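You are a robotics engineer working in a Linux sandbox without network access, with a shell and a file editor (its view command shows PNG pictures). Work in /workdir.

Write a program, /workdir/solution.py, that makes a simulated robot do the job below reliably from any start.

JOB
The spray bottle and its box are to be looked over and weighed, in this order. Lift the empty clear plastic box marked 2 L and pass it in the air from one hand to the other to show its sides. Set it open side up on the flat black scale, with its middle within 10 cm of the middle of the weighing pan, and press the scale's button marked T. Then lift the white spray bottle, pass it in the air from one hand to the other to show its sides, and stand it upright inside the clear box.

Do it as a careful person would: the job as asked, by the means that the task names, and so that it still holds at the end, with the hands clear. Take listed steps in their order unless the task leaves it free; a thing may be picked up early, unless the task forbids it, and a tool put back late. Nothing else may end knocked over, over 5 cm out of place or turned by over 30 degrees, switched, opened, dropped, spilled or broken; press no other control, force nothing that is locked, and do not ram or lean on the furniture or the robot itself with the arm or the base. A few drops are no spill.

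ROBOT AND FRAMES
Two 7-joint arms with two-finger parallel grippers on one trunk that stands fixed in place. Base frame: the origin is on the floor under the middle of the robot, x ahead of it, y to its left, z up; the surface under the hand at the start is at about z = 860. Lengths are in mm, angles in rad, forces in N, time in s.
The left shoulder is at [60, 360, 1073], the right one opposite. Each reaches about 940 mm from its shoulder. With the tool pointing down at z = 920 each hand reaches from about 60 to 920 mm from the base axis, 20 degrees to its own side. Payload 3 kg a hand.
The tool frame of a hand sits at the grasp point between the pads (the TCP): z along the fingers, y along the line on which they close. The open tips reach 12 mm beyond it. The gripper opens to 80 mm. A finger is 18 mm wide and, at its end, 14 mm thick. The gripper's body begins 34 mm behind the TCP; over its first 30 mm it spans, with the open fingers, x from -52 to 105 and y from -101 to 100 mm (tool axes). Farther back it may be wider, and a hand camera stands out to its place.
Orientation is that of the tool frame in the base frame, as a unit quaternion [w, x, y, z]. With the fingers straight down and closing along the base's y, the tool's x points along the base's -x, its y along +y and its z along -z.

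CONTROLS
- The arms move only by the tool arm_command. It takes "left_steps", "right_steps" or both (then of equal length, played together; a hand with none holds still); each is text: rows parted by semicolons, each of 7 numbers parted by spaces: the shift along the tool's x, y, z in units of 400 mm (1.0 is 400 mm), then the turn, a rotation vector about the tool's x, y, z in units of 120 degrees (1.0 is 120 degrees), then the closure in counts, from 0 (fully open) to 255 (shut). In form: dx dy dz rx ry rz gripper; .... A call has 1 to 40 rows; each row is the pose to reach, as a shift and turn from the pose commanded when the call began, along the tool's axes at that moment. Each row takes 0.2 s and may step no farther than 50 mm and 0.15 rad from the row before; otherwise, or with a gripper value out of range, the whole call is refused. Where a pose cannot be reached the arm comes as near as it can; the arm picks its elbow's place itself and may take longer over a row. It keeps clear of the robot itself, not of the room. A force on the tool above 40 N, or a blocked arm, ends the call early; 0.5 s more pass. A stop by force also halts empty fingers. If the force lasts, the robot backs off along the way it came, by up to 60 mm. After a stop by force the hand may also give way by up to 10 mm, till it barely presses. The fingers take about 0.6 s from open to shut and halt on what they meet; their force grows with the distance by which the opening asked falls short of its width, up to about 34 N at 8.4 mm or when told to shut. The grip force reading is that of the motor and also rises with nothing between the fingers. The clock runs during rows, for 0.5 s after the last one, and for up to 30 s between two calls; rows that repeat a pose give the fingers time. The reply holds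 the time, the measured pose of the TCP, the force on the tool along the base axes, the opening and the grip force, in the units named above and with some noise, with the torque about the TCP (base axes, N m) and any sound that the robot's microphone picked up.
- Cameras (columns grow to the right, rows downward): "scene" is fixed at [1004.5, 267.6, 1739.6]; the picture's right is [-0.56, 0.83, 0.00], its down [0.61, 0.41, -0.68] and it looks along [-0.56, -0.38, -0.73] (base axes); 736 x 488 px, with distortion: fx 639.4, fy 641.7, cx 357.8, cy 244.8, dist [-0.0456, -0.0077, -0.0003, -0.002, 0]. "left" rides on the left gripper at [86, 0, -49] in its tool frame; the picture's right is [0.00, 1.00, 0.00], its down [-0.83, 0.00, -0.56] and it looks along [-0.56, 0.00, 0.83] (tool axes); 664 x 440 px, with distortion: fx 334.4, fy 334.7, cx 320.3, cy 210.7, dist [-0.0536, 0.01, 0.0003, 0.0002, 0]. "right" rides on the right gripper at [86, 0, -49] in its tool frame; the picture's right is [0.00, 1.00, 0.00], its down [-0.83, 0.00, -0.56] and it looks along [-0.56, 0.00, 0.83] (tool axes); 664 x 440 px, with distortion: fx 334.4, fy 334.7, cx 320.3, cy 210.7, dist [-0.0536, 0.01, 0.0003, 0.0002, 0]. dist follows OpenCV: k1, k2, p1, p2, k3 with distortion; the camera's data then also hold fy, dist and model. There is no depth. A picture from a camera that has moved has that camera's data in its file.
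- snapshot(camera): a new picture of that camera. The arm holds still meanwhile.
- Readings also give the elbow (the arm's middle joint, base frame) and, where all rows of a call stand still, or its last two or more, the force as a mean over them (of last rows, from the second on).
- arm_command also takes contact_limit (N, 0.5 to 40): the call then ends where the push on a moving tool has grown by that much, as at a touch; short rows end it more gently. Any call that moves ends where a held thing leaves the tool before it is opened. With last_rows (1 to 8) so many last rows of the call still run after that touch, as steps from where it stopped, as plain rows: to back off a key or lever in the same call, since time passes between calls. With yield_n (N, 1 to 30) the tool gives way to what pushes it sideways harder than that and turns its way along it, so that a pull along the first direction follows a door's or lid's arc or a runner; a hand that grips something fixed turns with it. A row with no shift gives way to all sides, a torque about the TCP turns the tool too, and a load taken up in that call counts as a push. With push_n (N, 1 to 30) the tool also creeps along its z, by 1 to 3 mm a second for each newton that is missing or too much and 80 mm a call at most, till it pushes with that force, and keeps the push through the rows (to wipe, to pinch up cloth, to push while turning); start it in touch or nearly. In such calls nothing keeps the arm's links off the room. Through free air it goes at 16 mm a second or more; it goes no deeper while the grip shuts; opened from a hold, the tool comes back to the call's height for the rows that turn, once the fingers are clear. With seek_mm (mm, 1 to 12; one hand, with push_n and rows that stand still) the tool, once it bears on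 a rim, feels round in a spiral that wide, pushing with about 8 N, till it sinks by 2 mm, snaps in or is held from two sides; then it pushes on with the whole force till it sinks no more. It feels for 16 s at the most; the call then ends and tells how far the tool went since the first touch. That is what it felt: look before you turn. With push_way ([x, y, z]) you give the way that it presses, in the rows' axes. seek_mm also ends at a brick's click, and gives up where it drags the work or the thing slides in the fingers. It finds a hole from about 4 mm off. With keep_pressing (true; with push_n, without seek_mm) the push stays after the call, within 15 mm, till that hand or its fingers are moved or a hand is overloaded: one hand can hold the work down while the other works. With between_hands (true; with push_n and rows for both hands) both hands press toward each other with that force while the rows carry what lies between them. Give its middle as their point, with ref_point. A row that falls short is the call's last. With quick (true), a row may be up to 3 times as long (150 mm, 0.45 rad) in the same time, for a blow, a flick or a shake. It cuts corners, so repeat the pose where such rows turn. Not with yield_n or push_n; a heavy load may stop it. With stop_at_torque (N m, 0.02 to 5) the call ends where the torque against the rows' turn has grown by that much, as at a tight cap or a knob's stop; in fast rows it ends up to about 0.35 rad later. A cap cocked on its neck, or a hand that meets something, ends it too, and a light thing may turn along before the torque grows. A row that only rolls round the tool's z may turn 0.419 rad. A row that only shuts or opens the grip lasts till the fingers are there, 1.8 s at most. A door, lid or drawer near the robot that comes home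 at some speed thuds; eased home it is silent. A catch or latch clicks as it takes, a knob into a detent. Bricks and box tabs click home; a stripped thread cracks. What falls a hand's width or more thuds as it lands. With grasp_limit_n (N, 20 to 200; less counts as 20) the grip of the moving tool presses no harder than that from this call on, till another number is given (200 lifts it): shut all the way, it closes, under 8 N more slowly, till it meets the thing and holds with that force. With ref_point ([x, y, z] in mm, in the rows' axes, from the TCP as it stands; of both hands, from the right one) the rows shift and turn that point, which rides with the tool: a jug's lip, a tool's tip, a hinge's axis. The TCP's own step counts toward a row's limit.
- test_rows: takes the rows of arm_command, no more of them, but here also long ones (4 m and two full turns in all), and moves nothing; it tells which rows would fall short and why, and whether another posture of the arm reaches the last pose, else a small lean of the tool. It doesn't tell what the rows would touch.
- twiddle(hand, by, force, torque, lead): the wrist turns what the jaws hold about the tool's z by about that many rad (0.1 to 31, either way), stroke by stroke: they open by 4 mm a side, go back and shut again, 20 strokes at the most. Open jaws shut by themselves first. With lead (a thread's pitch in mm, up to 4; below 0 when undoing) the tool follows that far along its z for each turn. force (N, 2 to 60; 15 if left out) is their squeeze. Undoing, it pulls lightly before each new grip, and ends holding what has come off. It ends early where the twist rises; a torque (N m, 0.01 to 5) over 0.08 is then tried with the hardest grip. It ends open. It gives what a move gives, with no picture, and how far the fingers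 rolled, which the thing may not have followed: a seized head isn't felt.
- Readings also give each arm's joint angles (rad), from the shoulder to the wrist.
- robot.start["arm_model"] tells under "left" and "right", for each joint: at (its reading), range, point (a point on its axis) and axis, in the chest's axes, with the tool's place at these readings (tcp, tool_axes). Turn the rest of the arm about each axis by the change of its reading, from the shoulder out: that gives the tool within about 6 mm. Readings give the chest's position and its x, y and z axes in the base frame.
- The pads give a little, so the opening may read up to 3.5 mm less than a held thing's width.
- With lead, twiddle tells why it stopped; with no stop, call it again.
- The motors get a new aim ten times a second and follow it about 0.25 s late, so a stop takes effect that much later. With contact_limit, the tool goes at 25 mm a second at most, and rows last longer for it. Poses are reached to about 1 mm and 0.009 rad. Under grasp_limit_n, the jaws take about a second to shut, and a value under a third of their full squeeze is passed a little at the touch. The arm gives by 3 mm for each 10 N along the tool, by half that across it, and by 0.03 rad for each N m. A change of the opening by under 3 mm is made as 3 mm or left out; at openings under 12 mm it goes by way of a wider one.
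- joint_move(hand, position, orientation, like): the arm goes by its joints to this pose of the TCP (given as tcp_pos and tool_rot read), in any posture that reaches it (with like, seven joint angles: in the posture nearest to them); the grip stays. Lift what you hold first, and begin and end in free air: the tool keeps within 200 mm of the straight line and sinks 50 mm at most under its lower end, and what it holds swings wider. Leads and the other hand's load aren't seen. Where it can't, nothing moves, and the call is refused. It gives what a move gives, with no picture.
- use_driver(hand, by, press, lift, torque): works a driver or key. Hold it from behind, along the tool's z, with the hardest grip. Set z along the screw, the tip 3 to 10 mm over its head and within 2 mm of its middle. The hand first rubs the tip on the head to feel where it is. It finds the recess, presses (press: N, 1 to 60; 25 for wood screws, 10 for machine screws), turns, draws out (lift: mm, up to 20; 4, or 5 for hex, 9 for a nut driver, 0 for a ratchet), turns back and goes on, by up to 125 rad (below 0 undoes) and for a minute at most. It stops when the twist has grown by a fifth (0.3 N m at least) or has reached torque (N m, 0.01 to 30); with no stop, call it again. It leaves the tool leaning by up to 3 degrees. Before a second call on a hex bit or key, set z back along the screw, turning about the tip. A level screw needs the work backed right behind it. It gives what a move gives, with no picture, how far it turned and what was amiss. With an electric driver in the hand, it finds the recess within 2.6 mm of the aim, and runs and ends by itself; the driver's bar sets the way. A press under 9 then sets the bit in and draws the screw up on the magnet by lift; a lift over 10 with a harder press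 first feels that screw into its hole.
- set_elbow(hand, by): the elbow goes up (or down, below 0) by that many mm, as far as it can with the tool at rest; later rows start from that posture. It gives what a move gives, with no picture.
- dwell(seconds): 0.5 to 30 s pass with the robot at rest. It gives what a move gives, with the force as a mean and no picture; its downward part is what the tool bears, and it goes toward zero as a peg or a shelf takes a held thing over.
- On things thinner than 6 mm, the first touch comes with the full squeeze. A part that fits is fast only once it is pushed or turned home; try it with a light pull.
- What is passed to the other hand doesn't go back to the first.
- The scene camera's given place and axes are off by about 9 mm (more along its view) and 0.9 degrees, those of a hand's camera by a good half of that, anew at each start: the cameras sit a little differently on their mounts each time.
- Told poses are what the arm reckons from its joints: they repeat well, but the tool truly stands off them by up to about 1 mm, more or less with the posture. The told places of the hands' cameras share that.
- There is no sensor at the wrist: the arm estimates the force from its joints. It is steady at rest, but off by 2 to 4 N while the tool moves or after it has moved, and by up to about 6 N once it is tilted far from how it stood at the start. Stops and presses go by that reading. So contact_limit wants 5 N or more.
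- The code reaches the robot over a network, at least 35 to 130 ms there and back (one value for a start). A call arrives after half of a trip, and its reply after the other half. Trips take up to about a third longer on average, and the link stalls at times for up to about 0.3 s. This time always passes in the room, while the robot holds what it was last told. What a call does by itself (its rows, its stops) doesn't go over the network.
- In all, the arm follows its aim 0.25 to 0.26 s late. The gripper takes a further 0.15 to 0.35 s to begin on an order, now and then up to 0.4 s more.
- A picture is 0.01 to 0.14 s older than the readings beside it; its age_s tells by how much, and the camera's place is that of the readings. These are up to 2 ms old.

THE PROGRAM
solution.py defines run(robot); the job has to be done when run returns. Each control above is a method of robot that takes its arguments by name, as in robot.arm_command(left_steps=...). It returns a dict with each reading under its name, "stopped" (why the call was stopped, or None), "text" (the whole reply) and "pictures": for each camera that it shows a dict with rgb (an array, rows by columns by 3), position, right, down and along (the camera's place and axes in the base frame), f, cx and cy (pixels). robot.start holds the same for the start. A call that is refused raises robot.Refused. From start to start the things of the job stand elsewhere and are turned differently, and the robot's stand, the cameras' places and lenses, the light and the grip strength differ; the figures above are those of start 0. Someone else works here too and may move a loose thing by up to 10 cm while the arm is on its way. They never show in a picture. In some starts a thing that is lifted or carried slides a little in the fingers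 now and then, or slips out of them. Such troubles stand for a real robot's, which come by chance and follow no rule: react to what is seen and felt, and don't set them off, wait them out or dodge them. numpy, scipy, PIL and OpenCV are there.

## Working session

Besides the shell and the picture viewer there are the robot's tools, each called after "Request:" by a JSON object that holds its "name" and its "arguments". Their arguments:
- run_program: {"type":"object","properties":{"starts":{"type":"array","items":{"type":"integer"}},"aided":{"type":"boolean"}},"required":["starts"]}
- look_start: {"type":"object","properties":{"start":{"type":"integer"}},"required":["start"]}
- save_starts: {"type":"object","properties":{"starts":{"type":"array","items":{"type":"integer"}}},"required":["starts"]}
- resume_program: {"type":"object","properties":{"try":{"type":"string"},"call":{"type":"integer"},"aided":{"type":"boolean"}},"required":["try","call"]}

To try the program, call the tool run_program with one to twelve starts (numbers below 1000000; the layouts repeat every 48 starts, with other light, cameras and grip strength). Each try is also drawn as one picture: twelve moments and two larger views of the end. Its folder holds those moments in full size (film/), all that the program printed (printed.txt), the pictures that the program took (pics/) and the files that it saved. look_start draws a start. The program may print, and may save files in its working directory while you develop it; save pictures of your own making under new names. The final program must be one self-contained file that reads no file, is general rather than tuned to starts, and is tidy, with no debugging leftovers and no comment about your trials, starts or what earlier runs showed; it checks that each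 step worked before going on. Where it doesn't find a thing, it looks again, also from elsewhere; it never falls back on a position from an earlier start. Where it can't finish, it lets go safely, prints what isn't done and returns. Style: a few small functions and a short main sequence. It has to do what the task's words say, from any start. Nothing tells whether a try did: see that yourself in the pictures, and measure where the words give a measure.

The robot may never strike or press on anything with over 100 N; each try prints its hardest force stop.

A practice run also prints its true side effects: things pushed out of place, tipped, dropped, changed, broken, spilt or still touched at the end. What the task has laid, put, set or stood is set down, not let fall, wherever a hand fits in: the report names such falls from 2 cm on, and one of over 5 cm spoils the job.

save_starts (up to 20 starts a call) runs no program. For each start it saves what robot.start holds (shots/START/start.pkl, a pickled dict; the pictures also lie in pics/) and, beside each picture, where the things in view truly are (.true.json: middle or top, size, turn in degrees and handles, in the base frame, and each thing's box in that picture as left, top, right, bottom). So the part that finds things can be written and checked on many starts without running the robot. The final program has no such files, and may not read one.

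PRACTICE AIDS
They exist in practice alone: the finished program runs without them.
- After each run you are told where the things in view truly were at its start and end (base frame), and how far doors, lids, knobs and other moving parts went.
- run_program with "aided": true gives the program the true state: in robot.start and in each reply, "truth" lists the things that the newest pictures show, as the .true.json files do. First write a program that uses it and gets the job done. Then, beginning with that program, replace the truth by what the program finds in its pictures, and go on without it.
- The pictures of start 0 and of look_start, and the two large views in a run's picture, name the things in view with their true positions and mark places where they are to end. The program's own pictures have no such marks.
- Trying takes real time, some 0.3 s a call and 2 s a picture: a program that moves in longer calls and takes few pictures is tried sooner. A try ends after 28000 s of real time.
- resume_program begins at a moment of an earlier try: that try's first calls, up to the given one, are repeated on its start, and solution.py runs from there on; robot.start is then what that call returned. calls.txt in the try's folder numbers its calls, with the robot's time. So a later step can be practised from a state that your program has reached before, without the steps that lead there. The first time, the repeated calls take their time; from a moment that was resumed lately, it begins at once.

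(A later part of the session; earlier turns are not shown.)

Request:
{"name": "run_program", "arguments": {"starts": [287,288,289,290,291,292,293,294,295,296,297,298]}}

```text
start 287: the program ran to its end; ended at 317 s after 140 calls; force stops 0; side effects: hook loose black was pushed out of place; picture: runs/063_start287/film.png
truly, at the start (base frame, mm): finished parts box middle [418.0, 280.0, 901.0], turned -177.0 degrees; bench scale pan top [733.0, -150.0, 878.0], turned -90.0 degrees; bench scale tare button middle [629.0, -205.0, 879.0], slid to -0.0 (shut 0.0, open 2.0); spray bottle middle [365.0, 83.0, 995.0], turned -40.0 degrees; tray top [418.0, 280.0, 864.0], turned -177.0 degrees; bench scale middle [715.0, -150.0, 869.0], turned -90.0 degrees; filament scrap middle [633.0, -278.0, 861.0], turned -60.0 degrees; print head middle [841.0, -452.0, 1080.0], slid to 90.0 (shut 0.0, open 100.0); index card middle [630.0, 285.0, 861.0], turned -94.0 degrees; index card middle [635.0, 435.0, 861.0], turned -87.0 degrees; printed hook middle [631.0, 34.0, 864.0], turned -140.0 degrees; filament scrap middle [809.0, -252.0, 861.0], turned 20.0 degrees; printed test cube middle [710.0, 15.0, 870.0], turned -75.0 degrees; printer file button middle [702.0, -444.0, 889.0], slid to -0.0 (shut 0.0, open 2.0); printed peg middle [620.0, 155.0, 875.0], turned -90.0 degrees; printed base plate middle [735.0, 265.0, 866.0], turned -86.0 degrees
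truly, at the end (base frame, mm): finished parts box middle [738.0, -119.0, 919.0], turned -55.0 degrees; bench scale pan top [733.0, -150.0, 878.0], turned -90.0 degrees; bench scale tare button middle [629.0, -205.0, 879.0], slid to -0.0 (shut 0.0, open 2.0); spray bottle middle [728.0, -106.0, 1017.0], turned 133.0 degrees; tray top [738.0, -119.0, 882.0], turned -55.0 degrees; spray bottle trigger middle [753.0, -133.0, 1107.0], turned to -0.0 degrees (shut 0.0, open 20.0)
truly, parts that move: bench scale tare button slides from 0 (shut) to 2 (open) mm: -0 at the start, -0 to 2 on the way, -0 at the end; print head slides from 0 (shut) to 100 (open) mm: 90 at the start, 90 to 90 on the way, 90 at the end; printer file button slides from 0 (shut) to 2 (open) mm: -0 at the start, -0 to -0 on the way, -0 at the end; printer heat button slides from 0 (shut) to 2 (open) mm: -0 at the start, -0 to -0 on the way, -0 at the end; print bed slides from -32 (shut) to 32 (open) mm: 0 at the start, 0 to 0 on the way, 0 at the end; printer carriage slides from -55 (shut) to 30 (open) mm: 0 at the start, 0 to 0 on the way, 0 at the end; spray bottle trigger turns from 0 (shut) to 20 (open) degrees: -0 at the start, -0 to -0 on the way, -0 at the end; printer spool turns from 0 (shut) to 360 (open) degrees: -0 at the start, -0 to -0 on the way, -0 at the end
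Trouble while trying to set the box on the scale: the box hangs askew in the right hand
Done: the bottle stands in the tared box on the scale.

start 288: the program ran to its end; ended at 238 s after 114 calls; force stops 0; side effects: none; picture: runs/063_start288/film.png
truly, at the start (base frame, mm): finished parts box middle [484.0, 124.0, 901.0], turned -10.0 degrees; bench scale pan top [783.0, -200.0, 878.0], turned -90.0 degrees; bench scale tare button middle [679.0, -255.0, 879.0], slid to -0.0 (shut 0.0, open 2.0); spray bottle middle [437.0, -200.0, 995.0], turned 166.0 degrees; spray bottle trigger middle [473.0, -209.0, 1085.0], turned to -0.0 degrees (shut 0.0, open 20.0); index card middle [680.0, 235.0, 861.0], turned -94.0 degrees; printed peg middle [670.0, 105.0, 875.0], turned -90.0 degrees; thick printed peg middle [655.0, 55.0, 875.0], turned -90.0 degrees; printed base plate middle [785.0, 215.0, 866.0], turned -86.0 degrees; printed hook middle [751.0, 71.0, 864.0], turned -65.0 degrees; index card middle [685.0, 385.0, 861.0], turned -87.0 degrees; printed hook middle [681.0, -16.0, 864.0], turned -140.0 degrees; filament scrap middle [683.0, -328.0, 861.0], turned -60.0 degrees; index card middle [790.0, 380.0, 861.0], turned -97.0 degrees; printed test cube middle [760.0, -35.0, 870.0], turned -75.0 degrees
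truly, at the end (base frame, mm): finished parts box middle [789.0, -167.0, 919.0], turned 126.0 degrees; bench scale pan top [783.0, -200.0, 878.0], turned -90.0 degrees; bench scale tare button middle [679.0, -255.0, 879.0], slid to -0.0 (shut 0.0, open 2.0); spray bottle middle [782.0, -150.0, 1017.0], turned 135.0 degrees; tray top [789.0, -167.0, 882.0], turned 126.0 degrees
truly, parts that move: bench scale tare button slides from 0 (shut) to 2 (open) mm: -0 at the start, -0 to 2 on the way, -0 at the end; spray bottle trigger turns from 0 (shut) to 20 (open) degrees: -0 at the start, -0 to -0 on the way, -0 at the end; print head slides from 0 (shut) to 100 (open) mm: 90 at the start, 90 to 90 on the way, 90 at the end; printer spool turns from 0 (shut) to 360 (open) degrees: -0 at the start, -0 to -0 on the way, -0 at the end; printer file button slides from 0 (shut) to 2 (open) mm: -0 at the start, -0 to -0 on the way, -0 at the end; print bed slides from -32 (shut) to 32 (open) mm: 0 at the start, 0 to 0 on the way, 0 at the end; printer power switch turns from -11 (shut) to 11 (open) degrees: -11 at the start, -11 to -11 on the way, -11 at the end; printer print button slides from 0 (shut) to 2 (open) mm: -0 at the start, -0 to -0 on the way, -0 at the end
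Done: the bottle stands in the tared box on the scale.

start 289: the program ran to its end; ended at 244 s after 120 calls; force stops 0; side effects: none; picture: runs/063_start289/film.png
truly, at the start (base frame, mm): finished parts box middle [492.0, 172.0, 901.0], turned 65.0 degrees; bench scale pan top [783.0, -100.0, 878.0], turned -90.0 degrees; bench scale tare button middle [679.0, -155.0, 879.0], slid to -0.0 (shut 0.0, open 2.0); spray bottle middle [559.0, -164.0, 995.0], turned -78.0 degrees; tray top [492.0, 172.0, 864.0], turned 65.0 degrees; spray bottle trigger middle [552.0, -128.0, 1085.0], turned to -0.0 degrees (shut 0.0, open 20.0); thick printed peg middle [655.0, 155.0, 875.0], turned -90.0 degrees; printed peg middle [670.0, 205.0, 875.0], turned -90.0 degrees; printed hook middle [681.0, 84.0, 864.0], turned -140.0 degrees; index card middle [680.0, 335.0, 861.0], turned -94.0 degrees; filament scrap middle [683.0, -228.0, 861.0], turned -60.0 degrees; printed hook middle [751.0, 171.0, 864.0], turned -65.0 degrees; printed test cube middle [760.0, 65.0, 870.0], turned -75.0 degrees; printed base plate middle [785.0, 315.0, 866.0], turned -86.0 degrees; printer file button middle [752.0, -394.0, 889.0], slid to -0.0 (shut 0.0, open 2.0); printer heat button middle [752.0, -426.0, 889.0], slid to -0.0 (shut 0.0, open 2.0)
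truly, at the end (base frame, mm): finished parts box middle [787.0, -66.0, 919.0], turned 126.0 degrees; bench scale pan top [783.0, -100.0, 878.0], turned -90.0 degrees; bench scale tare button middle [679.0, -155.0, 879.0], slid to -0.0 (shut 0.0, open 2.0); spray bottle middle [775.0, -50.0, 1017.0], turned 134.0 degrees; tray top [787.0, -66.0, 882.0], turned 126.0 degrees
truly, parts that move: bench scale tare button slides from 0 (shut) to 2 (open) mm: -0 at the start, -0 to 2 on the way, -0 at the end; spray bottle trigger turns from 0 (shut) to 20 (open) degrees: -0 at the start, -0 to -0 on the way, -0 at the end; printer file button slides from 0 (shut) to 2 (open) mm: -0 at the start, -0 to -0 on the way, -0 at the end; printer heat button slides from 0 (shut) to 2 (open) mm: -0 at the start, -0 to -0 on the way, -0 at the end; printer print button slides from 0 (shut) to 2 (open) mm: -0 at the start, -0 to -0 on the way, -0 at the end; print head slides from 0 (shut) to 100 (open) mm: 90 at the start, 90 to 90 on the way, 90 at the end; printer spool turns from 0 (shut) to 360 (open) degrees: -0 at the start, -0 to -0 on the way, -0 at the end; print bed slides from -32 (shut) to 32 (open) mm: 0 at the start, 0 to 0 on the way, 0 at the end
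Done: the bottle stands in the tared box on the scale.

start 290: the program ran to its end; ended at 240 s after 111 calls; force stops 0; side effects: none; picture: runs/063_start290/film.png
truly, at the start (base frame, mm): finished parts box middle [521.0, 216.0, 901.0], turned 85.0 degrees; bench scale pan top [783.0, -150.0, 878.0], turned -90.0 degrees; bench scale tare button middle [679.0, -205.0, 879.0], slid to -0.0 (shut 0.0, open 2.0); spray bottle middle [492.0, -66.0, 995.0], turned -33.0 degrees; tray top [521.0, 216.0, 864.0], turned 85.0 degrees; spray bottle trigger middle [461.0, -46.0, 1085.0], turned to -0.0 degrees (shut 0.0, open 20.0); filament scrap middle [683.0, -278.0, 861.0], turned -60.0 degrees; printed peg middle [670.0, 155.0, 875.0], turned -90.0 degrees; thick printed peg middle [655.0, 105.0, 875.0], turned -90.0 degrees; bench scale middle [765.0, -150.0, 869.0], turned -90.0 degrees; index card middle [680.0, 285.0, 861.0], turned -94.0 degrees; print head middle [891.0, -452.0, 1080.0], slid to 90.0 (shut 0.0, open 100.0); printer file button middle [752.0, -444.0, 889.0], slid to -0.0 (shut 0.0, open 2.0); printer heat button middle [752.0, -476.0, 889.0], slid to -0.0 (shut 0.0, open 2.0); filament scrap middle [859.0, -252.0, 861.0], turned 20.0 degrees; printed hook middle [681.0, 34.0, 864.0], turned -140.0 degrees
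truly, at the end (base frame, mm): finished parts box middle [789.0, -117.0, 919.0], turned 126.0 degrees; bench scale pan top [783.0, -150.0, 878.0], turned -90.0 degrees; bench scale tare button middle [679.0, -205.0, 879.0], slid to -0.0 (shut 0.0, open 2.0); spray bottle middle [779.0, -101.0, 1017.0], turned 134.0 degrees; tray top [789.0, -117.0, 882.0], turned 126.0 degrees
truly, parts that move: bench scale tare button slides from 0 (shut) to 2 (open) mm: -0 at the start, -0 to 2 on the way, -0 at the end; spray bottle trigger turns from 0 (shut) to 20 (open) degrees: -0 at the start, -0 to -0 on the way, -0 at the end; print head slides from 0 (shut) to 100 (open) mm: 90 at the start, 90 to 90 on the way, 90 at the end; printer file button slides from 0 (shut) to 2 (open) mm: -0 at the start, -0 to -0 on the way, -0 at the end; printer heat button slides from 0 (shut) to 2 (open) mm: -0 at the start, -0 to -0 on the way, -0 at the end; printer print button slides from 0 (shut) to 2 (open) mm: -0 at the start, -0 to -0 on the way, -0 at the end; print bed slides from -32 (shut) to 32 (open) mm: 0 at the start, 0 to 0 on the way, 0 at the end; printer spool turns from 0 (shut) to 360 (open) degrees: -0 at the start, -0 to -0 on the way, -0 at the end
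Done: the bottle stands in the tared box on the scale.

start 291: the program ran to its end; ended at 237 s after 112 calls; force stops 0; side effects: none; picture: runs/063_start291/film.png
truly, at the start (base frame, mm): finished parts box middle [450.0, 278.0, 901.0], turned -80.0 degrees; bench scale pan top [733.0, -150.0, 878.0], turned -90.0 degrees; bench scale tare button middle [629.0, -205.0, 879.0], slid to -0.0 (shut 0.0, open 2.0); spray bottle middle [413.0, -261.0, 995.0], turned -170.0 degrees; tray top [450.0, 278.0, 864.0], turned -80.0 degrees; spray bottle trigger middle [450.0, -254.0, 1085.0], turned to -0.0 degrees (shut 0.0, open 20.0); filament scrap middle [633.0, -278.0, 861.0], turned -60.0 degrees; printer file button middle [702.0, -444.0, 889.0], slid to -0.0 (shut 0.0, open 2.0); bench scale middle [715.0, -150.0, 869.0], turned -90.0 degrees; printed peg middle [620.0, 155.0, 875.0], turned -90.0 degrees; printer heat button middle [702.0, -476.0, 889.0], slid to -0.0 (shut 0.0, open 2.0); print head middle [841.0, -451.0, 1080.0], slid to 90.0 (shut 0.0, open 100.0); printed base plate middle [735.0, 265.0, 866.0], turned -86.0 degrees; index card middle [630.0, 285.0, 861.0], turned -94.0 degrees; thick printed peg middle [605.0, 105.0, 875.0], turned -90.0 degrees; printed hook middle [701.0, 121.0, 864.0], turned -65.0 degrees
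truly, at the end (base frame, mm): finished parts box middle [740.0, -118.0, 919.0], turned -54.0 degrees; bench scale pan top [733.0, -150.0, 878.0], turned -90.0 degrees; bench scale tare button middle [629.0, -205.0, 879.0], slid to -0.0 (shut 0.0, open 2.0); spray bottle middle [728.0, -102.0, 1017.0], turned 134.0 degrees; tray top [740.0, -118.0, 882.0], turned -54.0 degrees; spray bottle trigger middle [753.0, -129.0, 1107.0], turned to -0.0 degrees (shut 0.0, open 20.0)
truly, parts that move: bench scale tare button slides from 0 (shut) to 2 (open) mm: -0 at the start, -0 to 2 on the way, -0 at the end; spray bottle trigger turns from 0 (shut) to 20 (open) degrees: -0 at the start, -0 to -0 on the way, -0 at the end; printer file button slides from 0 (shut) to 2 (open) mm: -0 at the start, -0 to -0 on the way, -0 at the end; printer heat button slides from 0 (shut) to 2 (open) mm: -0 at the start, -0 to -0 on the way, -0 at the end; print head slides from 0 (shut) to 100 (open) mm: 90 at the start, 90 to 90 on the way, 90 at the end; printer spool turns from 0 (shut) to 360 (open) degrees: -0 at the start, -0 to -0 on the way, -0 at the end; print bed slides from -32 (shut) to 32 (open) mm: 0 at the start, 0 to 0 on the way, 0 at the end; printer carriage slides from -55 (shut) to 30 (open) mm: 0 at the start, 0 to 0 on the way, 0 at the end
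Done: the bottle stands in the tared box on the scale.

start 292: the program ran to its end; ended at 229 s after 111 calls; force stops 0; side effects: none; picture: runs/063_start292/film.png
truly, at the start (base frame, mm): finished parts box middle [538.0, 1.0, 901.0], turned -99.0 degrees; bench scale pan top [833.0, -150.0, 878.0], turned -90.0 degrees; bench scale tare button middle [729.0, -205.0, 879.0], slid to -0.0 (shut 0.0, open 2.0); spray bottle middle [535.0, -225.0, 995.0], turned 56.0 degrees; tray top [538.0, 1.0, 864.0], turned -99.0 degrees; spray bottle trigger middle [514.0, -256.0, 1085.0], turned to -0.0 degrees (shut 0.0, open 20.0); thick printed peg middle [705.0, 105.0, 875.0], turned -90.0 degrees; printed peg middle [720.0, 155.0, 875.0], turned -90.0 degrees; printed hook middle [731.0, 34.0, 864.0], turned -140.0 degrees; index card middle [730.0, 285.0, 861.0], turned -94.0 degrees; printed hook middle [801.0, 121.0, 864.0], turned -65.0 degrees; printed test cube middle [810.0, 15.0, 870.0], turned -75.0 degrees; printed base plate middle [835.0, 265.0, 866.0], turned -86.0 degrees; filament scrap middle [733.0, -278.0, 861.0], turned -60.0 degrees; index card middle [735.0, 435.0, 861.0], turned -87.0 degrees; washer middle [955.0, 45.0, 875.0], turned -90.0 degrees
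truly, at the end (base frame, mm): finished parts box middle [838.0, -119.0, 919.0], turned -54.0 degrees; bench scale pan top [833.0, -150.0, 878.0], turned -90.0 degrees; bench scale tare button middle [729.0, -205.0, 879.0], slid to -0.0 (shut 0.0, open 2.0); spray bottle middle [828.0, -103.0, 1017.0], turned 134.0 degrees; tray top [838.0, -119.0, 882.0], turned -54.0 degrees
truly, parts that move: bench scale tare button slides from 0 (shut) to 2 (open) mm: -0 at the start, -0 to 2 on the way, -0 at the end; spray bottle trigger turns from 0 (shut) to 20 (open) degrees: -0 at the start, -0 to -0 on the way, -0 at the end; printer file button slides from 0 (shut) to 2 (open) mm: -0 at the start, -0 to -0 on the way, -0 at the end; print head slides from 0 (shut) to 100 (open) mm: 90 at the start, 90 to 90 on the way, 90 at the end; print bed slides from -32 (shut) to 32 (open) mm: 0 at the start, 0 to 0 on the way, 0 at the end; printer spool turns from 0 (shut) to 360 (open) degrees: -0 at the start, -0 to -0 on the way, -0 at the end; printer power switch turns from -11 (shut) to 11 (open) degrees: -11 at the start, -11 to -11 on the way, -11 at the end; printer print button slides from 0 (shut) to 2 (open) mm: -0 at the start, -0 to -0 on the way, -0 at the end
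Done: the bottle stands in the tared box on the scale.

start 293: the program ran to its end; ended at 243 s after 113 calls; force stops 0; side effects: none; picture: runs/063_start293/film.png
truly, at the start (base frame, mm): finished parts box middle [475.0, 127.0, 901.0], turned -63.0 degrees; bench scale pan top [783.0, -150.0, 878.0], turned -90.0 degrees; bench scale tare button middle [679.0, -205.0, 879.0], slid to -0.0 (shut 0.0, open 2.0); spray bottle middle [529.0, -299.0, 995.0], turned -92.0 degrees; tray top [475.0, 127.0, 864.0], turned -63.0 degrees; spray bottle trigger middle [531.0, -262.0, 1085.0], turned to -0.0 degrees (shut 0.0, open 20.0); filament scrap middle [683.0, -278.0, 861.0], turned -60.0 degrees; thick printed peg middle [655.0, 105.0, 875.0], turned -90.0 degrees; printed peg middle [670.0, 155.0, 875.0], turned -90.0 degrees; printed hook middle [681.0, 34.0, 864.0], turned -140.0 degrees; printed hook middle [751.0, 121.0, 864.0], turned -65.0 degrees; bench scale middle [765.0, -150.0, 869.0], turned -90.0 degrees; printed test cube middle [760.0, 15.0, 870.0], turned -75.0 degrees; printer file button middle [752.0, -444.0, 889.0], slid to -0.0 (shut 0.0, open 2.0); index card middle [680.0, 285.0, 861.0], turned -94.0 degrees; printer heat button middle [752.0, -476.0, 889.0], slid to -0.0 (shut 0.0, open 2.0)
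truly, at the end (base frame, mm): finished parts box middle [791.0, -116.0, 919.0], turned -55.0 degrees; bench scale pan top [783.0, -150.0, 878.0], turned -90.0 degrees; bench scale tare button middle [679.0, -205.0, 879.0], slid to -0.0 (shut 0.0, open 2.0); spray bottle middle [781.0, -101.0, 1017.0], turned 134.0 degrees; tray top [791.0, -116.0, 882.0], turned -55.0 degrees
truly, parts that move: bench scale tare button slides from 0 (shut) to 2 (open) mm: -0 at the start, -0 to 2 on the way, -0 at the end; spray bottle trigger turns from 0 (shut) to 20 (open) degrees: -0 at the start, -0 to -0 on the way, -0 at the end; printer file button slides from 0 (shut) to 2 (open) mm: -0 at the start, -0 to -0 on the way, -0 at the end; printer heat button slides from 0 (shut) to 2 (open) mm: -0 at the start, -0 to -0 on the way, -0 at the end; print head slides from 0 (shut) to 100 (open) mm: 90 at the start, 90 to 90 on the way, 90 at the end; printer spool turns from 0 (shut) to 360 (open) degrees: -0 at the start, -0 to -0 on the way, -0 at the end; printer print button slides from 0 (shut) to 2 (open) mm: -0 at the start, -0 to -0 on the way, -0 at the end; printer power switch turns from -11 (shut) to 11 (open) degrees: -11 at the start, -11 to -11 on the way, -11 at the end
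Done: the bottle stands in the tared box on the scale.

start 294: the program ran to its end; ended at 284 s after 144 calls; force stops 0; side effects: none; picture: runs/063_start294/film.png
truly, at the start (base frame, mm): finished parts box middle [453.0, -48.0, 901.0], turned 91.0 degrees; bench scale pan top [733.0, -150.0, 878.0], turned -90.0 degrees; bench scale tare button middle [629.0, -205.0, 879.0], slid to -0.0 (shut 0.0, open 2.0); spray bottle middle [379.0, -325.0, 995.0], turned 180.0 degrees; tray top [453.0, -48.0, 864.0], turned 91.0 degrees; spray bottle trigger middle [415.0, -325.0, 1085.0], turned to -0.0 degrees (shut 0.0, open 20.0); thick printed peg middle [605.0, 105.0, 875.0], turned -90.0 degrees; filament scrap middle [633.0, -278.0, 861.0], turned -60.0 degrees; printed hook middle [631.0, 34.0, 864.0], turned -140.0 degrees; printed peg middle [620.0, 155.0, 875.0], turned -90.0 degrees; printer file button middle [702.0, -444.0, 889.0], slid to -0.0 (shut 0.0, open 2.0); printed test cube middle [710.0, 15.0, 870.0], turned -75.0 degrees; print head middle [841.0, -451.0, 1080.0], slid to 90.0 (shut 0.0, open 100.0); printed hook middle [701.0, 121.0, 864.0], turned -65.0 degrees; printer heat button middle [702.0, -476.0, 889.0], slid to -0.0 (shut 0.0, open 2.0); printer print button middle [702.0, -508.0, 889.0], slid to -0.0 (shut 0.0, open 2.0)
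truly, at the end (base frame, mm): finished parts box middle [739.0, -116.0, 919.0], turned 127.0 degrees; bench scale pan top [733.0, -150.0, 878.0], turned -90.0 degrees; bench scale tare button middle [629.0, -205.0, 879.0], slid to -0.0 (shut 0.0, open 2.0); spray bottle middle [729.0, -100.0, 1017.0], turned 135.0 degrees; tray top [739.0, -116.0, 882.0], turned 127.0 degrees; spray bottle trigger middle [755.0, -126.0, 1107.0], turned to -0.0 degrees (shut 0.0, open 20.0)
truly, parts that move: bench scale tare button slides from 0 (shut) to 2 (open) mm: -0 at the start, -0 to 2 on the way, -0 at the end; spray bottle trigger turns from 0 (shut) to 20 (open) degrees: -0 at the start, -0 to -0 on the way, -0 at the end; printer file button slides from 0 (shut) to 2 (open) mm: -0 at the start, -0 to -0 on the way, -0 at the end; print head slides from 0 (shut) to 100 (open) mm: 90 at the start, 90 to 90 on the way, 90 at the end; printer heat button slides from 0 (shut) to 2 (open) mm: -0 at the start, -0 to -0 on the way, -0 at the end; printer print button slides from 0 (shut) to 2 (open) mm: -0 at the start, -0 to -0 on the way, -0 at the end; printer spool turns from 0 (shut) to 360 (open) degrees: -0 at the start, -0 to -0 on the way, -0 at the end; printer power switch turns from -11 (shut) to 11 (open) degrees: -11 at the start, -11 to -11 on the way, -11 at the end
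Trouble while trying to pass the box from the left hand to the right: the box slipped out of the left hand
The bottle slid in the right hand and is taken anew.
Done: the bottle stands in the tared box on the scale.

start 295: the program ran to its end; ended at 236 s after 112 calls; force stops 0; side effects: none; picture: runs/063_start295/film.png
truly, at the start (base frame, mm): finished parts box middle [442.0, 250.0, 901.0], turned -13.0 degrees; bench scale pan top [733.0, -150.0, 878.0], turned -90.0 degrees; bench scale tare button middle [629.0, -205.0, 879.0], slid to -0.0 (shut 0.0, open 2.0); spray bottle middle [564.0, -312.0, 995.0], turned -82.0 degrees; tray top [442.0, 250.0, 864.0], turned -13.0 degrees; spray bottle trigger middle [559.0, -275.0, 1085.0], turned to -0.0 degrees (shut 0.0, open 20.0); index card middle [630.0, 285.0, 861.0], turned -94.0 degrees; printed peg middle [620.0, 155.0, 875.0], turned -90.0 degrees; printed base plate middle [735.0, 265.0, 866.0], turned -86.0 degrees; thick printed peg middle [605.0, 105.0, 875.0], turned -90.0 degrees; filament scrap middle [633.0, -278.0, 861.0], turned -60.0 degrees; printed hook middle [701.0, 121.0, 864.0], turned -65.0 degrees; index card middle [635.0, 435.0, 861.0], turned -87.0 degrees; bench scale middle [715.0, -150.0, 869.0], turned -90.0 degrees; printed hook middle [631.0, 34.0, 864.0], turned -140.0 degrees; index card middle [740.0, 430.0, 861.0], turned -97.0 degrees
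truly, at the end (base frame, mm): finished parts box middle [738.0, -117.0, 919.0], turned 125.0 degrees; bench scale pan top [733.0, -150.0, 878.0], turned -90.0 degrees; bench scale tare button middle [629.0, -205.0, 879.0], slid to -0.0 (shut 0.0, open 2.0); spray bottle middle [729.0, -102.0, 1017.0], turned 134.0 degrees; tray top [738.0, -117.0, 882.0], turned 125.0 degrees; spray bottle trigger middle [754.0, -128.0, 1107.0], turned to -0.0 degrees (shut 0.0, open 20.0)
truly, parts that move: bench scale tare button slides from 0 (shut) to 2 (open) mm: -0 at the start, -0 to 2 on the way, -0 at the end; spray bottle trigger turns from 0 (shut) to 20 (open) degrees: -0 at the start, -0 to -0 on the way, -0 at the end; printer file button slides from 0 (shut) to 2 (open) mm: -0 at the start, -0 to -0 on the way, -0 at the end; print head slides from 0 (shut) to 100 (open) mm: 90 at the start, 90 to 90 on the way, 90 at the end; printer heat button slides from 0 (shut) to 2 (open) mm: -0 at the start, -0 to -0 on the way, -0 at the end; printer print button slides from 0 (shut) to 2 (open) mm: -0 at the start, -0 to -0 on the way, -0 at the end; printer spool turns from 0 (shut) to 360 (open) degrees: -0 at the start, -0 to -0 on the way, -0 at the end; print bed slides from -32 (shut) to 32 (open) mm: 0 at the start, 0 to 0 on the way, 0 at the end
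Done: the bottle stands in the tared box on the scale.

start 296: the program ran to its end; ended at 228 s after 111 calls; force stops 0; side effects: none; picture: runs/063_start296/film.png
truly, at the start (base frame, mm): finished parts box middle [473.0, 191.0, 901.0], turned 173.0 degrees; bench scale pan top [783.0, -100.0, 878.0], turned -90.0 degrees; bench scale tare button middle [679.0, -155.0, 879.0], slid to -0.0 (shut 0.0, open 2.0); spray bottle middle [567.0, 8.0, 995.0], turned 2.0 degrees; spray bottle trigger middle [530.0, 7.0, 1085.0], turned to -0.0 degrees (shut 0.0, open 20.0); filament scrap middle [683.0, -228.0, 861.0], turned -60.0 degrees; printer file button middle [752.0, -394.0, 889.0], slid to -0.0 (shut 0.0, open 2.0); printer heat button middle [752.0, -426.0, 889.0], slid to -0.0 (shut 0.0, open 2.0); print head middle [891.0, -402.0, 1080.0], slid to 90.0 (shut 0.0, open 100.0); index card middle [680.0, 335.0, 861.0], turned -94.0 degrees; printed peg middle [670.0, 205.0, 875.0], turned -90.0 degrees; printer print button middle [752.0, -458.0, 889.0], slid to -0.0 (shut 0.0, open 2.0); bench scale middle [765.0, -100.0, 869.0], turned -90.0 degrees; thick printed peg middle [655.0, 155.0, 875.0], turned -90.0 degrees; printer power switch middle [751.0, -498.0, 888.0], turned to -11.0 degrees (shut -11.0, open 11.0); print bed middle [870.0, -400.0, 933.0], slid to 0.0 (shut -32.0, open 32.0)
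truly, at the end (base frame, mm): finished parts box middle [790.0, -66.0, 919.0], turned -55.0 degrees; bench scale pan top [783.0, -100.0, 878.0], turned -90.0 degrees; bench scale tare button middle [679.0, -155.0, 879.0], slid to -0.0 (shut 0.0, open 2.0); spray bottle middle [780.0, -52.0, 1017.0], turned 134.0 degrees; tray top [790.0, -66.0, 882.0], turned -55.0 degrees
truly, parts that move: bench scale tare button slides from 0 (shut) to 2 (open) mm: -0 at the start, -0 to 2 on the way, -0 at the end; spray bottle trigger turns from 0 (shut) to 20 (open) degrees: -0 at the start, -0 to -0 on the way, -0 at the end; printer file button slides from 0 (shut) to 2 (open) mm: -0 at the start, -0 to -0 on the way, -0 at the end; printer heat button slides from 0 (shut) to 2 (open) mm: -0 at the start, -0 to -0 on the way, -0 at the end; print head slides from 0 (shut) to 100 (open) mm: 90 at the start, 90 to 90 on the way, 90 at the end; printer print button slides from 0 (shut) to 2 (open) mm: -0 at the start, -0 to -0 on the way, -0 at the end; printer power switch turns from -11 (shut) to 11 (open) degrees: -11 at the start, -11 to -11 on the way, -11 at the end; print bed slides from -32 (shut) to 32 (open) mm: 0 at the start, 0 to 0 on the way, 0 at the end
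Done: the bottle stands in the tared box on the scale.

start 297: the program ran to its end; ended at 237 s after 112 calls; force stops 0; side effects: none; picture: runs/063_start297/film.png
truly, at the start (base frame, mm): finished parts box middle [545.0, 81.0, 901.0], turned 71.0 degrees; bench scale pan top [833.0, -150.0, 878.0], turned -90.0 degrees; bench scale tare button middle [729.0, -205.0, 879.0], slid to -0.0 (shut 0.0, open 2.0); spray bottle middle [459.0, -155.0, 995.0], turned -70.0 degrees; tray top [545.0, 81.0, 864.0], turned 71.0 degrees; spray bottle trigger middle [446.0, -120.0, 1085.0], turned to -0.0 degrees (shut 0.0, open 20.0); printed peg middle [720.0, 155.0, 875.0], turned -90.0 degrees; thick printed peg middle [705.0, 105.0, 875.0], turned -90.0 degrees; index card middle [730.0, 285.0, 861.0], turned -94.0 degrees; printed hook middle [731.0, 34.0, 864.0], turned -140.0 degrees; printed hook middle [801.0, 121.0, 864.0], turned -65.0 degrees; printed base plate middle [835.0, 265.0, 866.0], turned -86.0 degrees; printed test cube middle [810.0, 15.0, 870.0], turned -75.0 degrees; index card middle [735.0, 435.0, 861.0], turned -87.0 degrees
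truly, at the end (base frame, mm): finished parts box middle [838.0, -118.0, 919.0], turned 126.0 degrees; bench scale pan top [833.0, -150.0, 878.0], turned -90.0 degrees; bench scale tare button middle [729.0, -205.0, 879.0], slid to -0.0 (shut 0.0, open 2.0); spray bottle middle [826.0, -103.0, 1017.0], turned 134.0 degrees; tray top [838.0, -118.0, 882.0], turned 126.0 degrees
truly, parts that move: bench scale tare button slides from 0 (shut) to 2 (open) mm: -0 at the start, -0 to 2 on the way, -0 at the end; spray bottle trigger turns from 0 (shut) to 20 (open) degrees: -0 at the start, -0 to -0 on the way, -0 at the end; printer print button slides from 0 (shut) to 2 (open) mm: -0 at the start, -0 to -0 on the way, -0 at the end; printer heat button slides from 0 (shut) to 2 (open) mm: -0 at the start, -0 to -0 on the way, -0 at the end; printer file button slides from 0 (shut) to 2 (open) mm: -0 at the start, -0 to -0 on the way, -0 at the end; print head slides from 0 (shut) to 100 (open) mm: 90 at the start, 90 to 90 on the way, 90 at the end; print bed slides from -32 (shut) to 32 (open) mm: 0 at the start, 0 to 0 on the way, 0 at the end; printer carriage slides from -55 (shut) to 30 (open) mm: 0 at the start, 0 to 0 on the way, 0 at the end
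Done: the bottle stands in the tared box on the scale.

start 298: the program ran to its end; ended at 234 s after 111 calls; force stops 0; side effects: none; picture: runs/063_start298/film.png
truly, at the start (base frame, mm): finished parts box middle [430.0, 308.0, 901.0], turned 56.0 degrees; bench scale pan top [733.0, -150.0, 878.0], turned -90.0 degrees; bench scale tare button middle [629.0, -205.0, 879.0], slid to -0.0 (shut 0.0, open 2.0); spray bottle middle [420.0, -247.0, 995.0], turned -2.0 degrees; tray top [430.0, 308.0, 864.0], turned 56.0 degrees; filament scrap middle [633.0, -278.0, 861.0], turned -60.0 degrees; bench scale middle [715.0, -150.0, 869.0], turned -90.0 degrees; printed peg middle [620.0, 155.0, 875.0], turned -90.0 degrees; thick printed peg middle [605.0, 105.0, 875.0], turned -90.0 degrees; index card middle [630.0, 285.0, 861.0], turned -94.0 degrees; printed hook middle [631.0, 34.0, 864.0], turned -140.0 degrees; printed base plate middle [735.0, 265.0, 866.0], turned -86.0 degrees; printed hook middle [701.0, 121.0, 864.0], turned -65.0 degrees; printed test cube middle [710.0, 15.0, 870.0], turned -75.0 degrees; filament scrap middle [809.0, -252.0, 861.0], turned 20.0 degrees; print head middle [841.0, -451.0, 1080.0], slid to 90.0 (shut 0.0, open 100.0)
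truly, at the end (base frame, mm): finished parts box middle [737.0, -115.0, 919.0], turned 127.0 degrees; bench scale pan top [733.0, -150.0, 878.0], turned -90.0 degrees; bench scale tare button middle [629.0, -205.0, 879.0], slid to -0.0 (shut 0.0, open 2.0); spray bottle middle [727.0, -100.0, 1017.0], turned 135.0 degrees; tray top [737.0, -115.0, 882.0], turned 127.0 degrees; spray bottle trigger middle [753.0, -125.0, 1107.0], turned to -0.0 degrees (shut 0.0, open 20.0)
truly, parts that move: bench scale tare button slides from 0 (shut) to 2 (open) mm: -0 at the start, -0 to 2 on the way, -0 at the end; print head slides from 0 (shut) to 100 (open) mm: 90 at the start, 90 to 90 on the way, 90 at the end; printer file button slides from 0 (shut) to 2 (open) mm: -0 at the start, -0 to -0 on the way, -0 at the end; spray bottle trigger turns from 0 (shut) to 20 (open) degrees: -0 at the start, -0 to -0 on the way, -0 at the end; printer spool turns from 0 (shut) to 360 (open) degrees: -0 at the start, -0 to -0 on the way, -0 at the end; printer heat button slides from 0 (shut) to 2 (open) mm: -0 at the start, -0 to -0 on the way, -0 at the end; printer print button slides from 0 (shut) to 2 (open) mm: -0 at the start, -0 to -0 on the way, -0 at the end; printer power switch turns from -11 (shut) to 11 (open) degrees: -11 at the start, -11 to -11 on the way, -11 at the end
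Done: the bottle stands in the tared box on the scale.
```

Request:
{"name": "run_program", "arguments": {"starts": [286]}}

```text
start 286: the program ran to its end; ended at 228 s after 112 calls; force stops 0; side effects: none; picture: runs/064_start286/film.png
truly, at the start (base frame, mm): finished parts box middle [445.0, 38.0, 901.0], turned 90.0 degrees; bench scale pan top [783.0, -200.0, 878.0], turned -90.0 degrees; bench scale tare button middle [679.0, -255.0, 879.0], slid to -0.0 (shut 0.0, open 2.0); spray bottle middle [452.0, -302.0, 995.0], turned -63.0 degrees; tray top [445.0, 38.0, 864.0], turned 90.0 degrees; spray bottle trigger middle [435.0, -269.0, 1085.0], turned to -0.0 degrees (shut 0.0, open 20.0); printed peg middle [670.0, 105.0, 875.0], turned -90.0 degrees; thick printed peg middle [655.0, 55.0, 875.0], turned -90.0 degrees; printed hook middle [751.0, 71.0, 864.0], turned -65.0 degrees; index card middle [680.0, 235.0, 861.0], turned -94.0 degrees; printed hook middle [681.0, -16.0, 864.0], turned -140.0 degrees; printed base plate middle [785.0, 215.0, 866.0], turned -86.0 degrees; printed test cube middle [760.0, -35.0, 870.0], turned -75.0 degrees; print head middle [891.0, -501.0, 1080.0], slid to 90.0 (shut 0.0, open 100.0); filament scrap middle [683.0, -328.0, 861.0], turned -60.0 degrees; printer file button middle [752.0, -494.0, 889.0], slid to -0.0 (shut 0.0, open 2.0)
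truly, at the end (base frame, mm): finished parts box middle [789.0, -164.0, 919.0], turned 125.0 degrees; bench scale pan top [783.0, -200.0, 878.0], turned -90.0 degrees; bench scale tare button middle [679.0, -255.0, 879.0], slid to -0.0 (shut 0.0, open 2.0); spray bottle middle [778.0, -150.0, 1017.0], turned 134.0 degrees; tray top [789.0, -164.0, 882.0], turned 125.0 degrees
truly, parts that move: bench scale tare button slides from 0 (shut) to 2 (open) mm: -0 at the start, -0 to 2 on the way, -0 at the end; spray bottle trigger turns from 0 (shut) to 20 (open) degrees: -0 at the start, -0 to -0 on the way, -0 at the end; print head slides from 0 (shut) to 100 (open) mm: 90 at the start, 90 to 90 on the way, 90 at the end; printer file button slides from 0 (shut) to 2 (open) mm: -0 at the start, -0 to -0 on the way, -0 at the end; printer heat button slides from 0 (shut) to 2 (open) mm: -0 at the start, -0 to -0 on the way, -0 at the end; printer spool turns from 0 (shut) to 360 (open) degrees: -0 at the start, -0 to -0 on the way, -0 at the end; printer print button slides from 0 (shut) to 2 (open) mm: -0 at the start, -0 to -0 on the way, -0 at the end; print bed slides from -32 (shut) to 32 (open) mm: 0 at the start, 0 to 0 on the way, 0 at the end
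Done: the bottle stands in the tared box on the scale.
```

View /workdir/runs/063_start287/film.png

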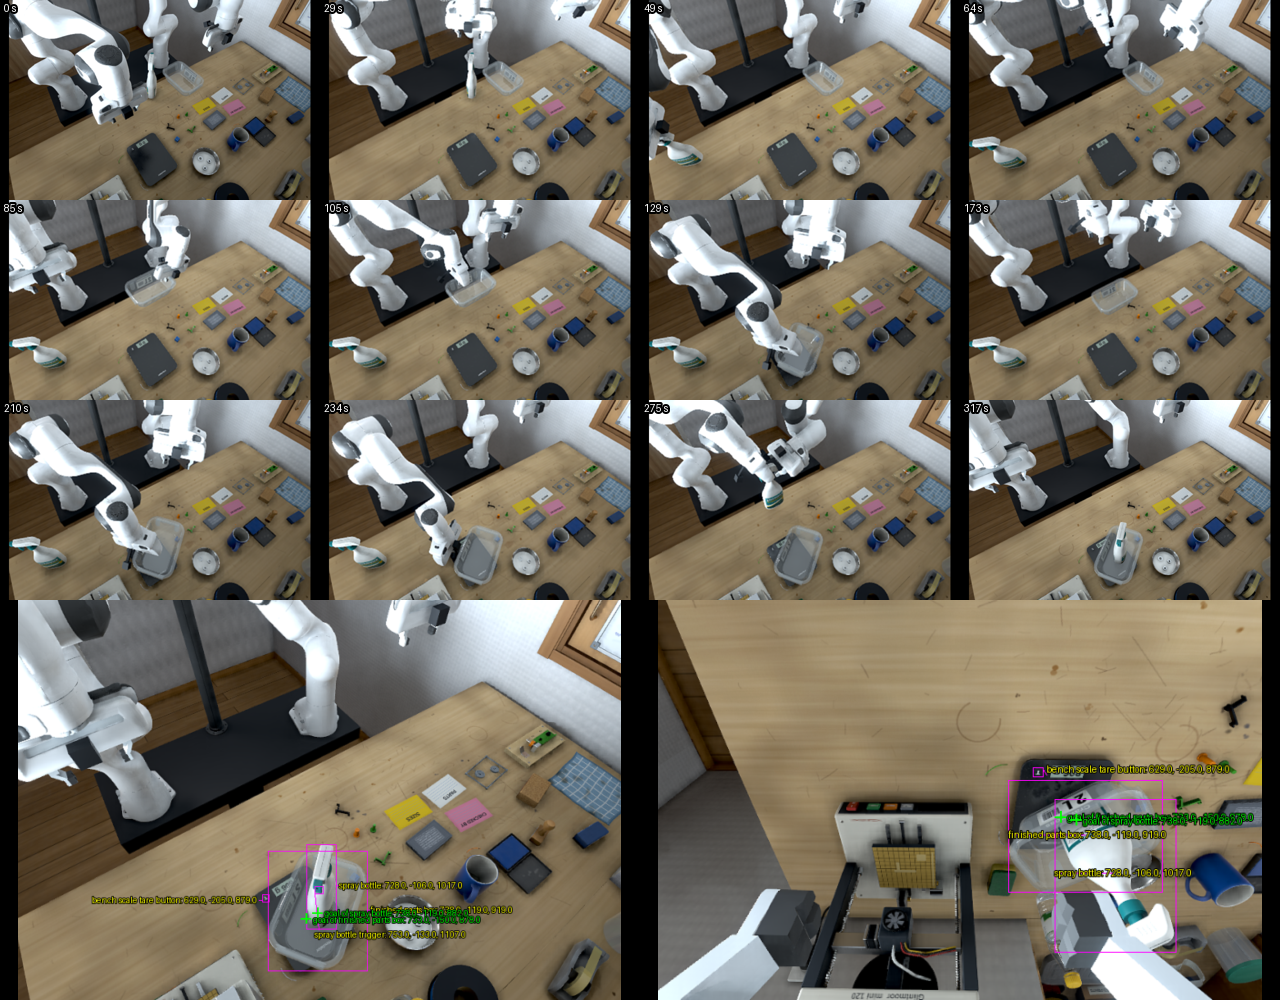

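```bash
cd /workdir; cat runs/063_start287/printed.txt; sed -n 40,100p runs/063_start287/calls.txt | cut -c1-200 | paste - - - ; ls runs/063_start287/pics | grep png | paste -s; ls runs/063_start287/film
```

```text
Trouble while trying to set the box on the scale: the box hangs askew in the right hand
Done: the bottle stands in the tared box on the scale.
40 71.4 s arm_command	41 73.6 s arm_command	42 73.6 s snapshot
43 75.8 s arm_command	44 79.6 s arm_command	45 81.6 s arm_command
46 85.4 s arm_command	47 89.4 s arm_command	48 89.4 s snapshot
49 92.0 s arm_command	50 96.3 s arm_command	51 98.5 s arm_command
52 100.4 s arm_command	53 102.8 s arm_command	54 105.0 s arm_command
55 107.6 s arm_command	56 110.8 s arm_command	57 110.8 s snapshot
58 115.4 s arm_command	59 119.7 s arm_command	60 124.1 s arm_command
61 129.2 s arm_command	62 129.3 s snapshot	63 131.9 s arm_command
64 134.9 s arm_command	65 151.4 s arm_command	66 154.4 s arm_command
67 156.8 s arm_command	68 159.2 s arm_command	69 161.8 s arm_command
70 165.8 s arm_command	71 169.8 s arm_command	72 169.8 s snapshot
73 172.9 s arm_command	74 173.0 s snapshot	75 175.6 s arm_command
76 175.7 s snapshot	77 177.5 s arm_command	78 177.6 s snapshot
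79 180.6 s arm_command	80 182.6 s arm_command	81 182.6 s snapshot
82 184.8 s arm_command	83 188.8 s arm_command	84 192.0 s arm_command
85 192.1 s snapshot	86 196.5 s arm_command	87 201.0 s arm_command
88 205.5 s arm_command	89 210.0 s arm_command	90 210.1 s snapshot
91 214.2 s arm_command	92 216.2 s arm_command	93 218.6 s arm_command
94 218.6 s snapshot	95 221.9 s arm_command	96 225.8 s arm_command
97 225.9 s snapshot	98 230.8 s arm_command	99 233.8 s arm_command
100 235.8 s arm_command		
000_left.png	000_right.png	000_scene.png	005_left.png	006_right.png	008_left.png	009_right.png	012_left.png	013_right.png	015_left.png	016_right.png	019_right.png	021_right.png	023_right.png	027_right.png	029_right.png	039_right.png	043_right.png	045_right.png	047_right.png	051_left.png	059_right.png	072_left.png	079_left.png	091_left.png	094_left.png	096_left.png	098_left.png	102_right.png	106_left.png	113_left.png	117_left.png	121_right.png	126_right.png	130_right.png	133_right.png	135_right.png	138_right.png	140_right.png	146_left.png	158_right.png	160_right.png	162_right.png	169_right.png
00_0s.png
01_29s.png
02_49s.png
03_64s.png
04_85s.png
05_105s.png
06_129s.png
07_173s.png
08_210s.png
09_234s.png
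10_275s.png
11_317s.png
```

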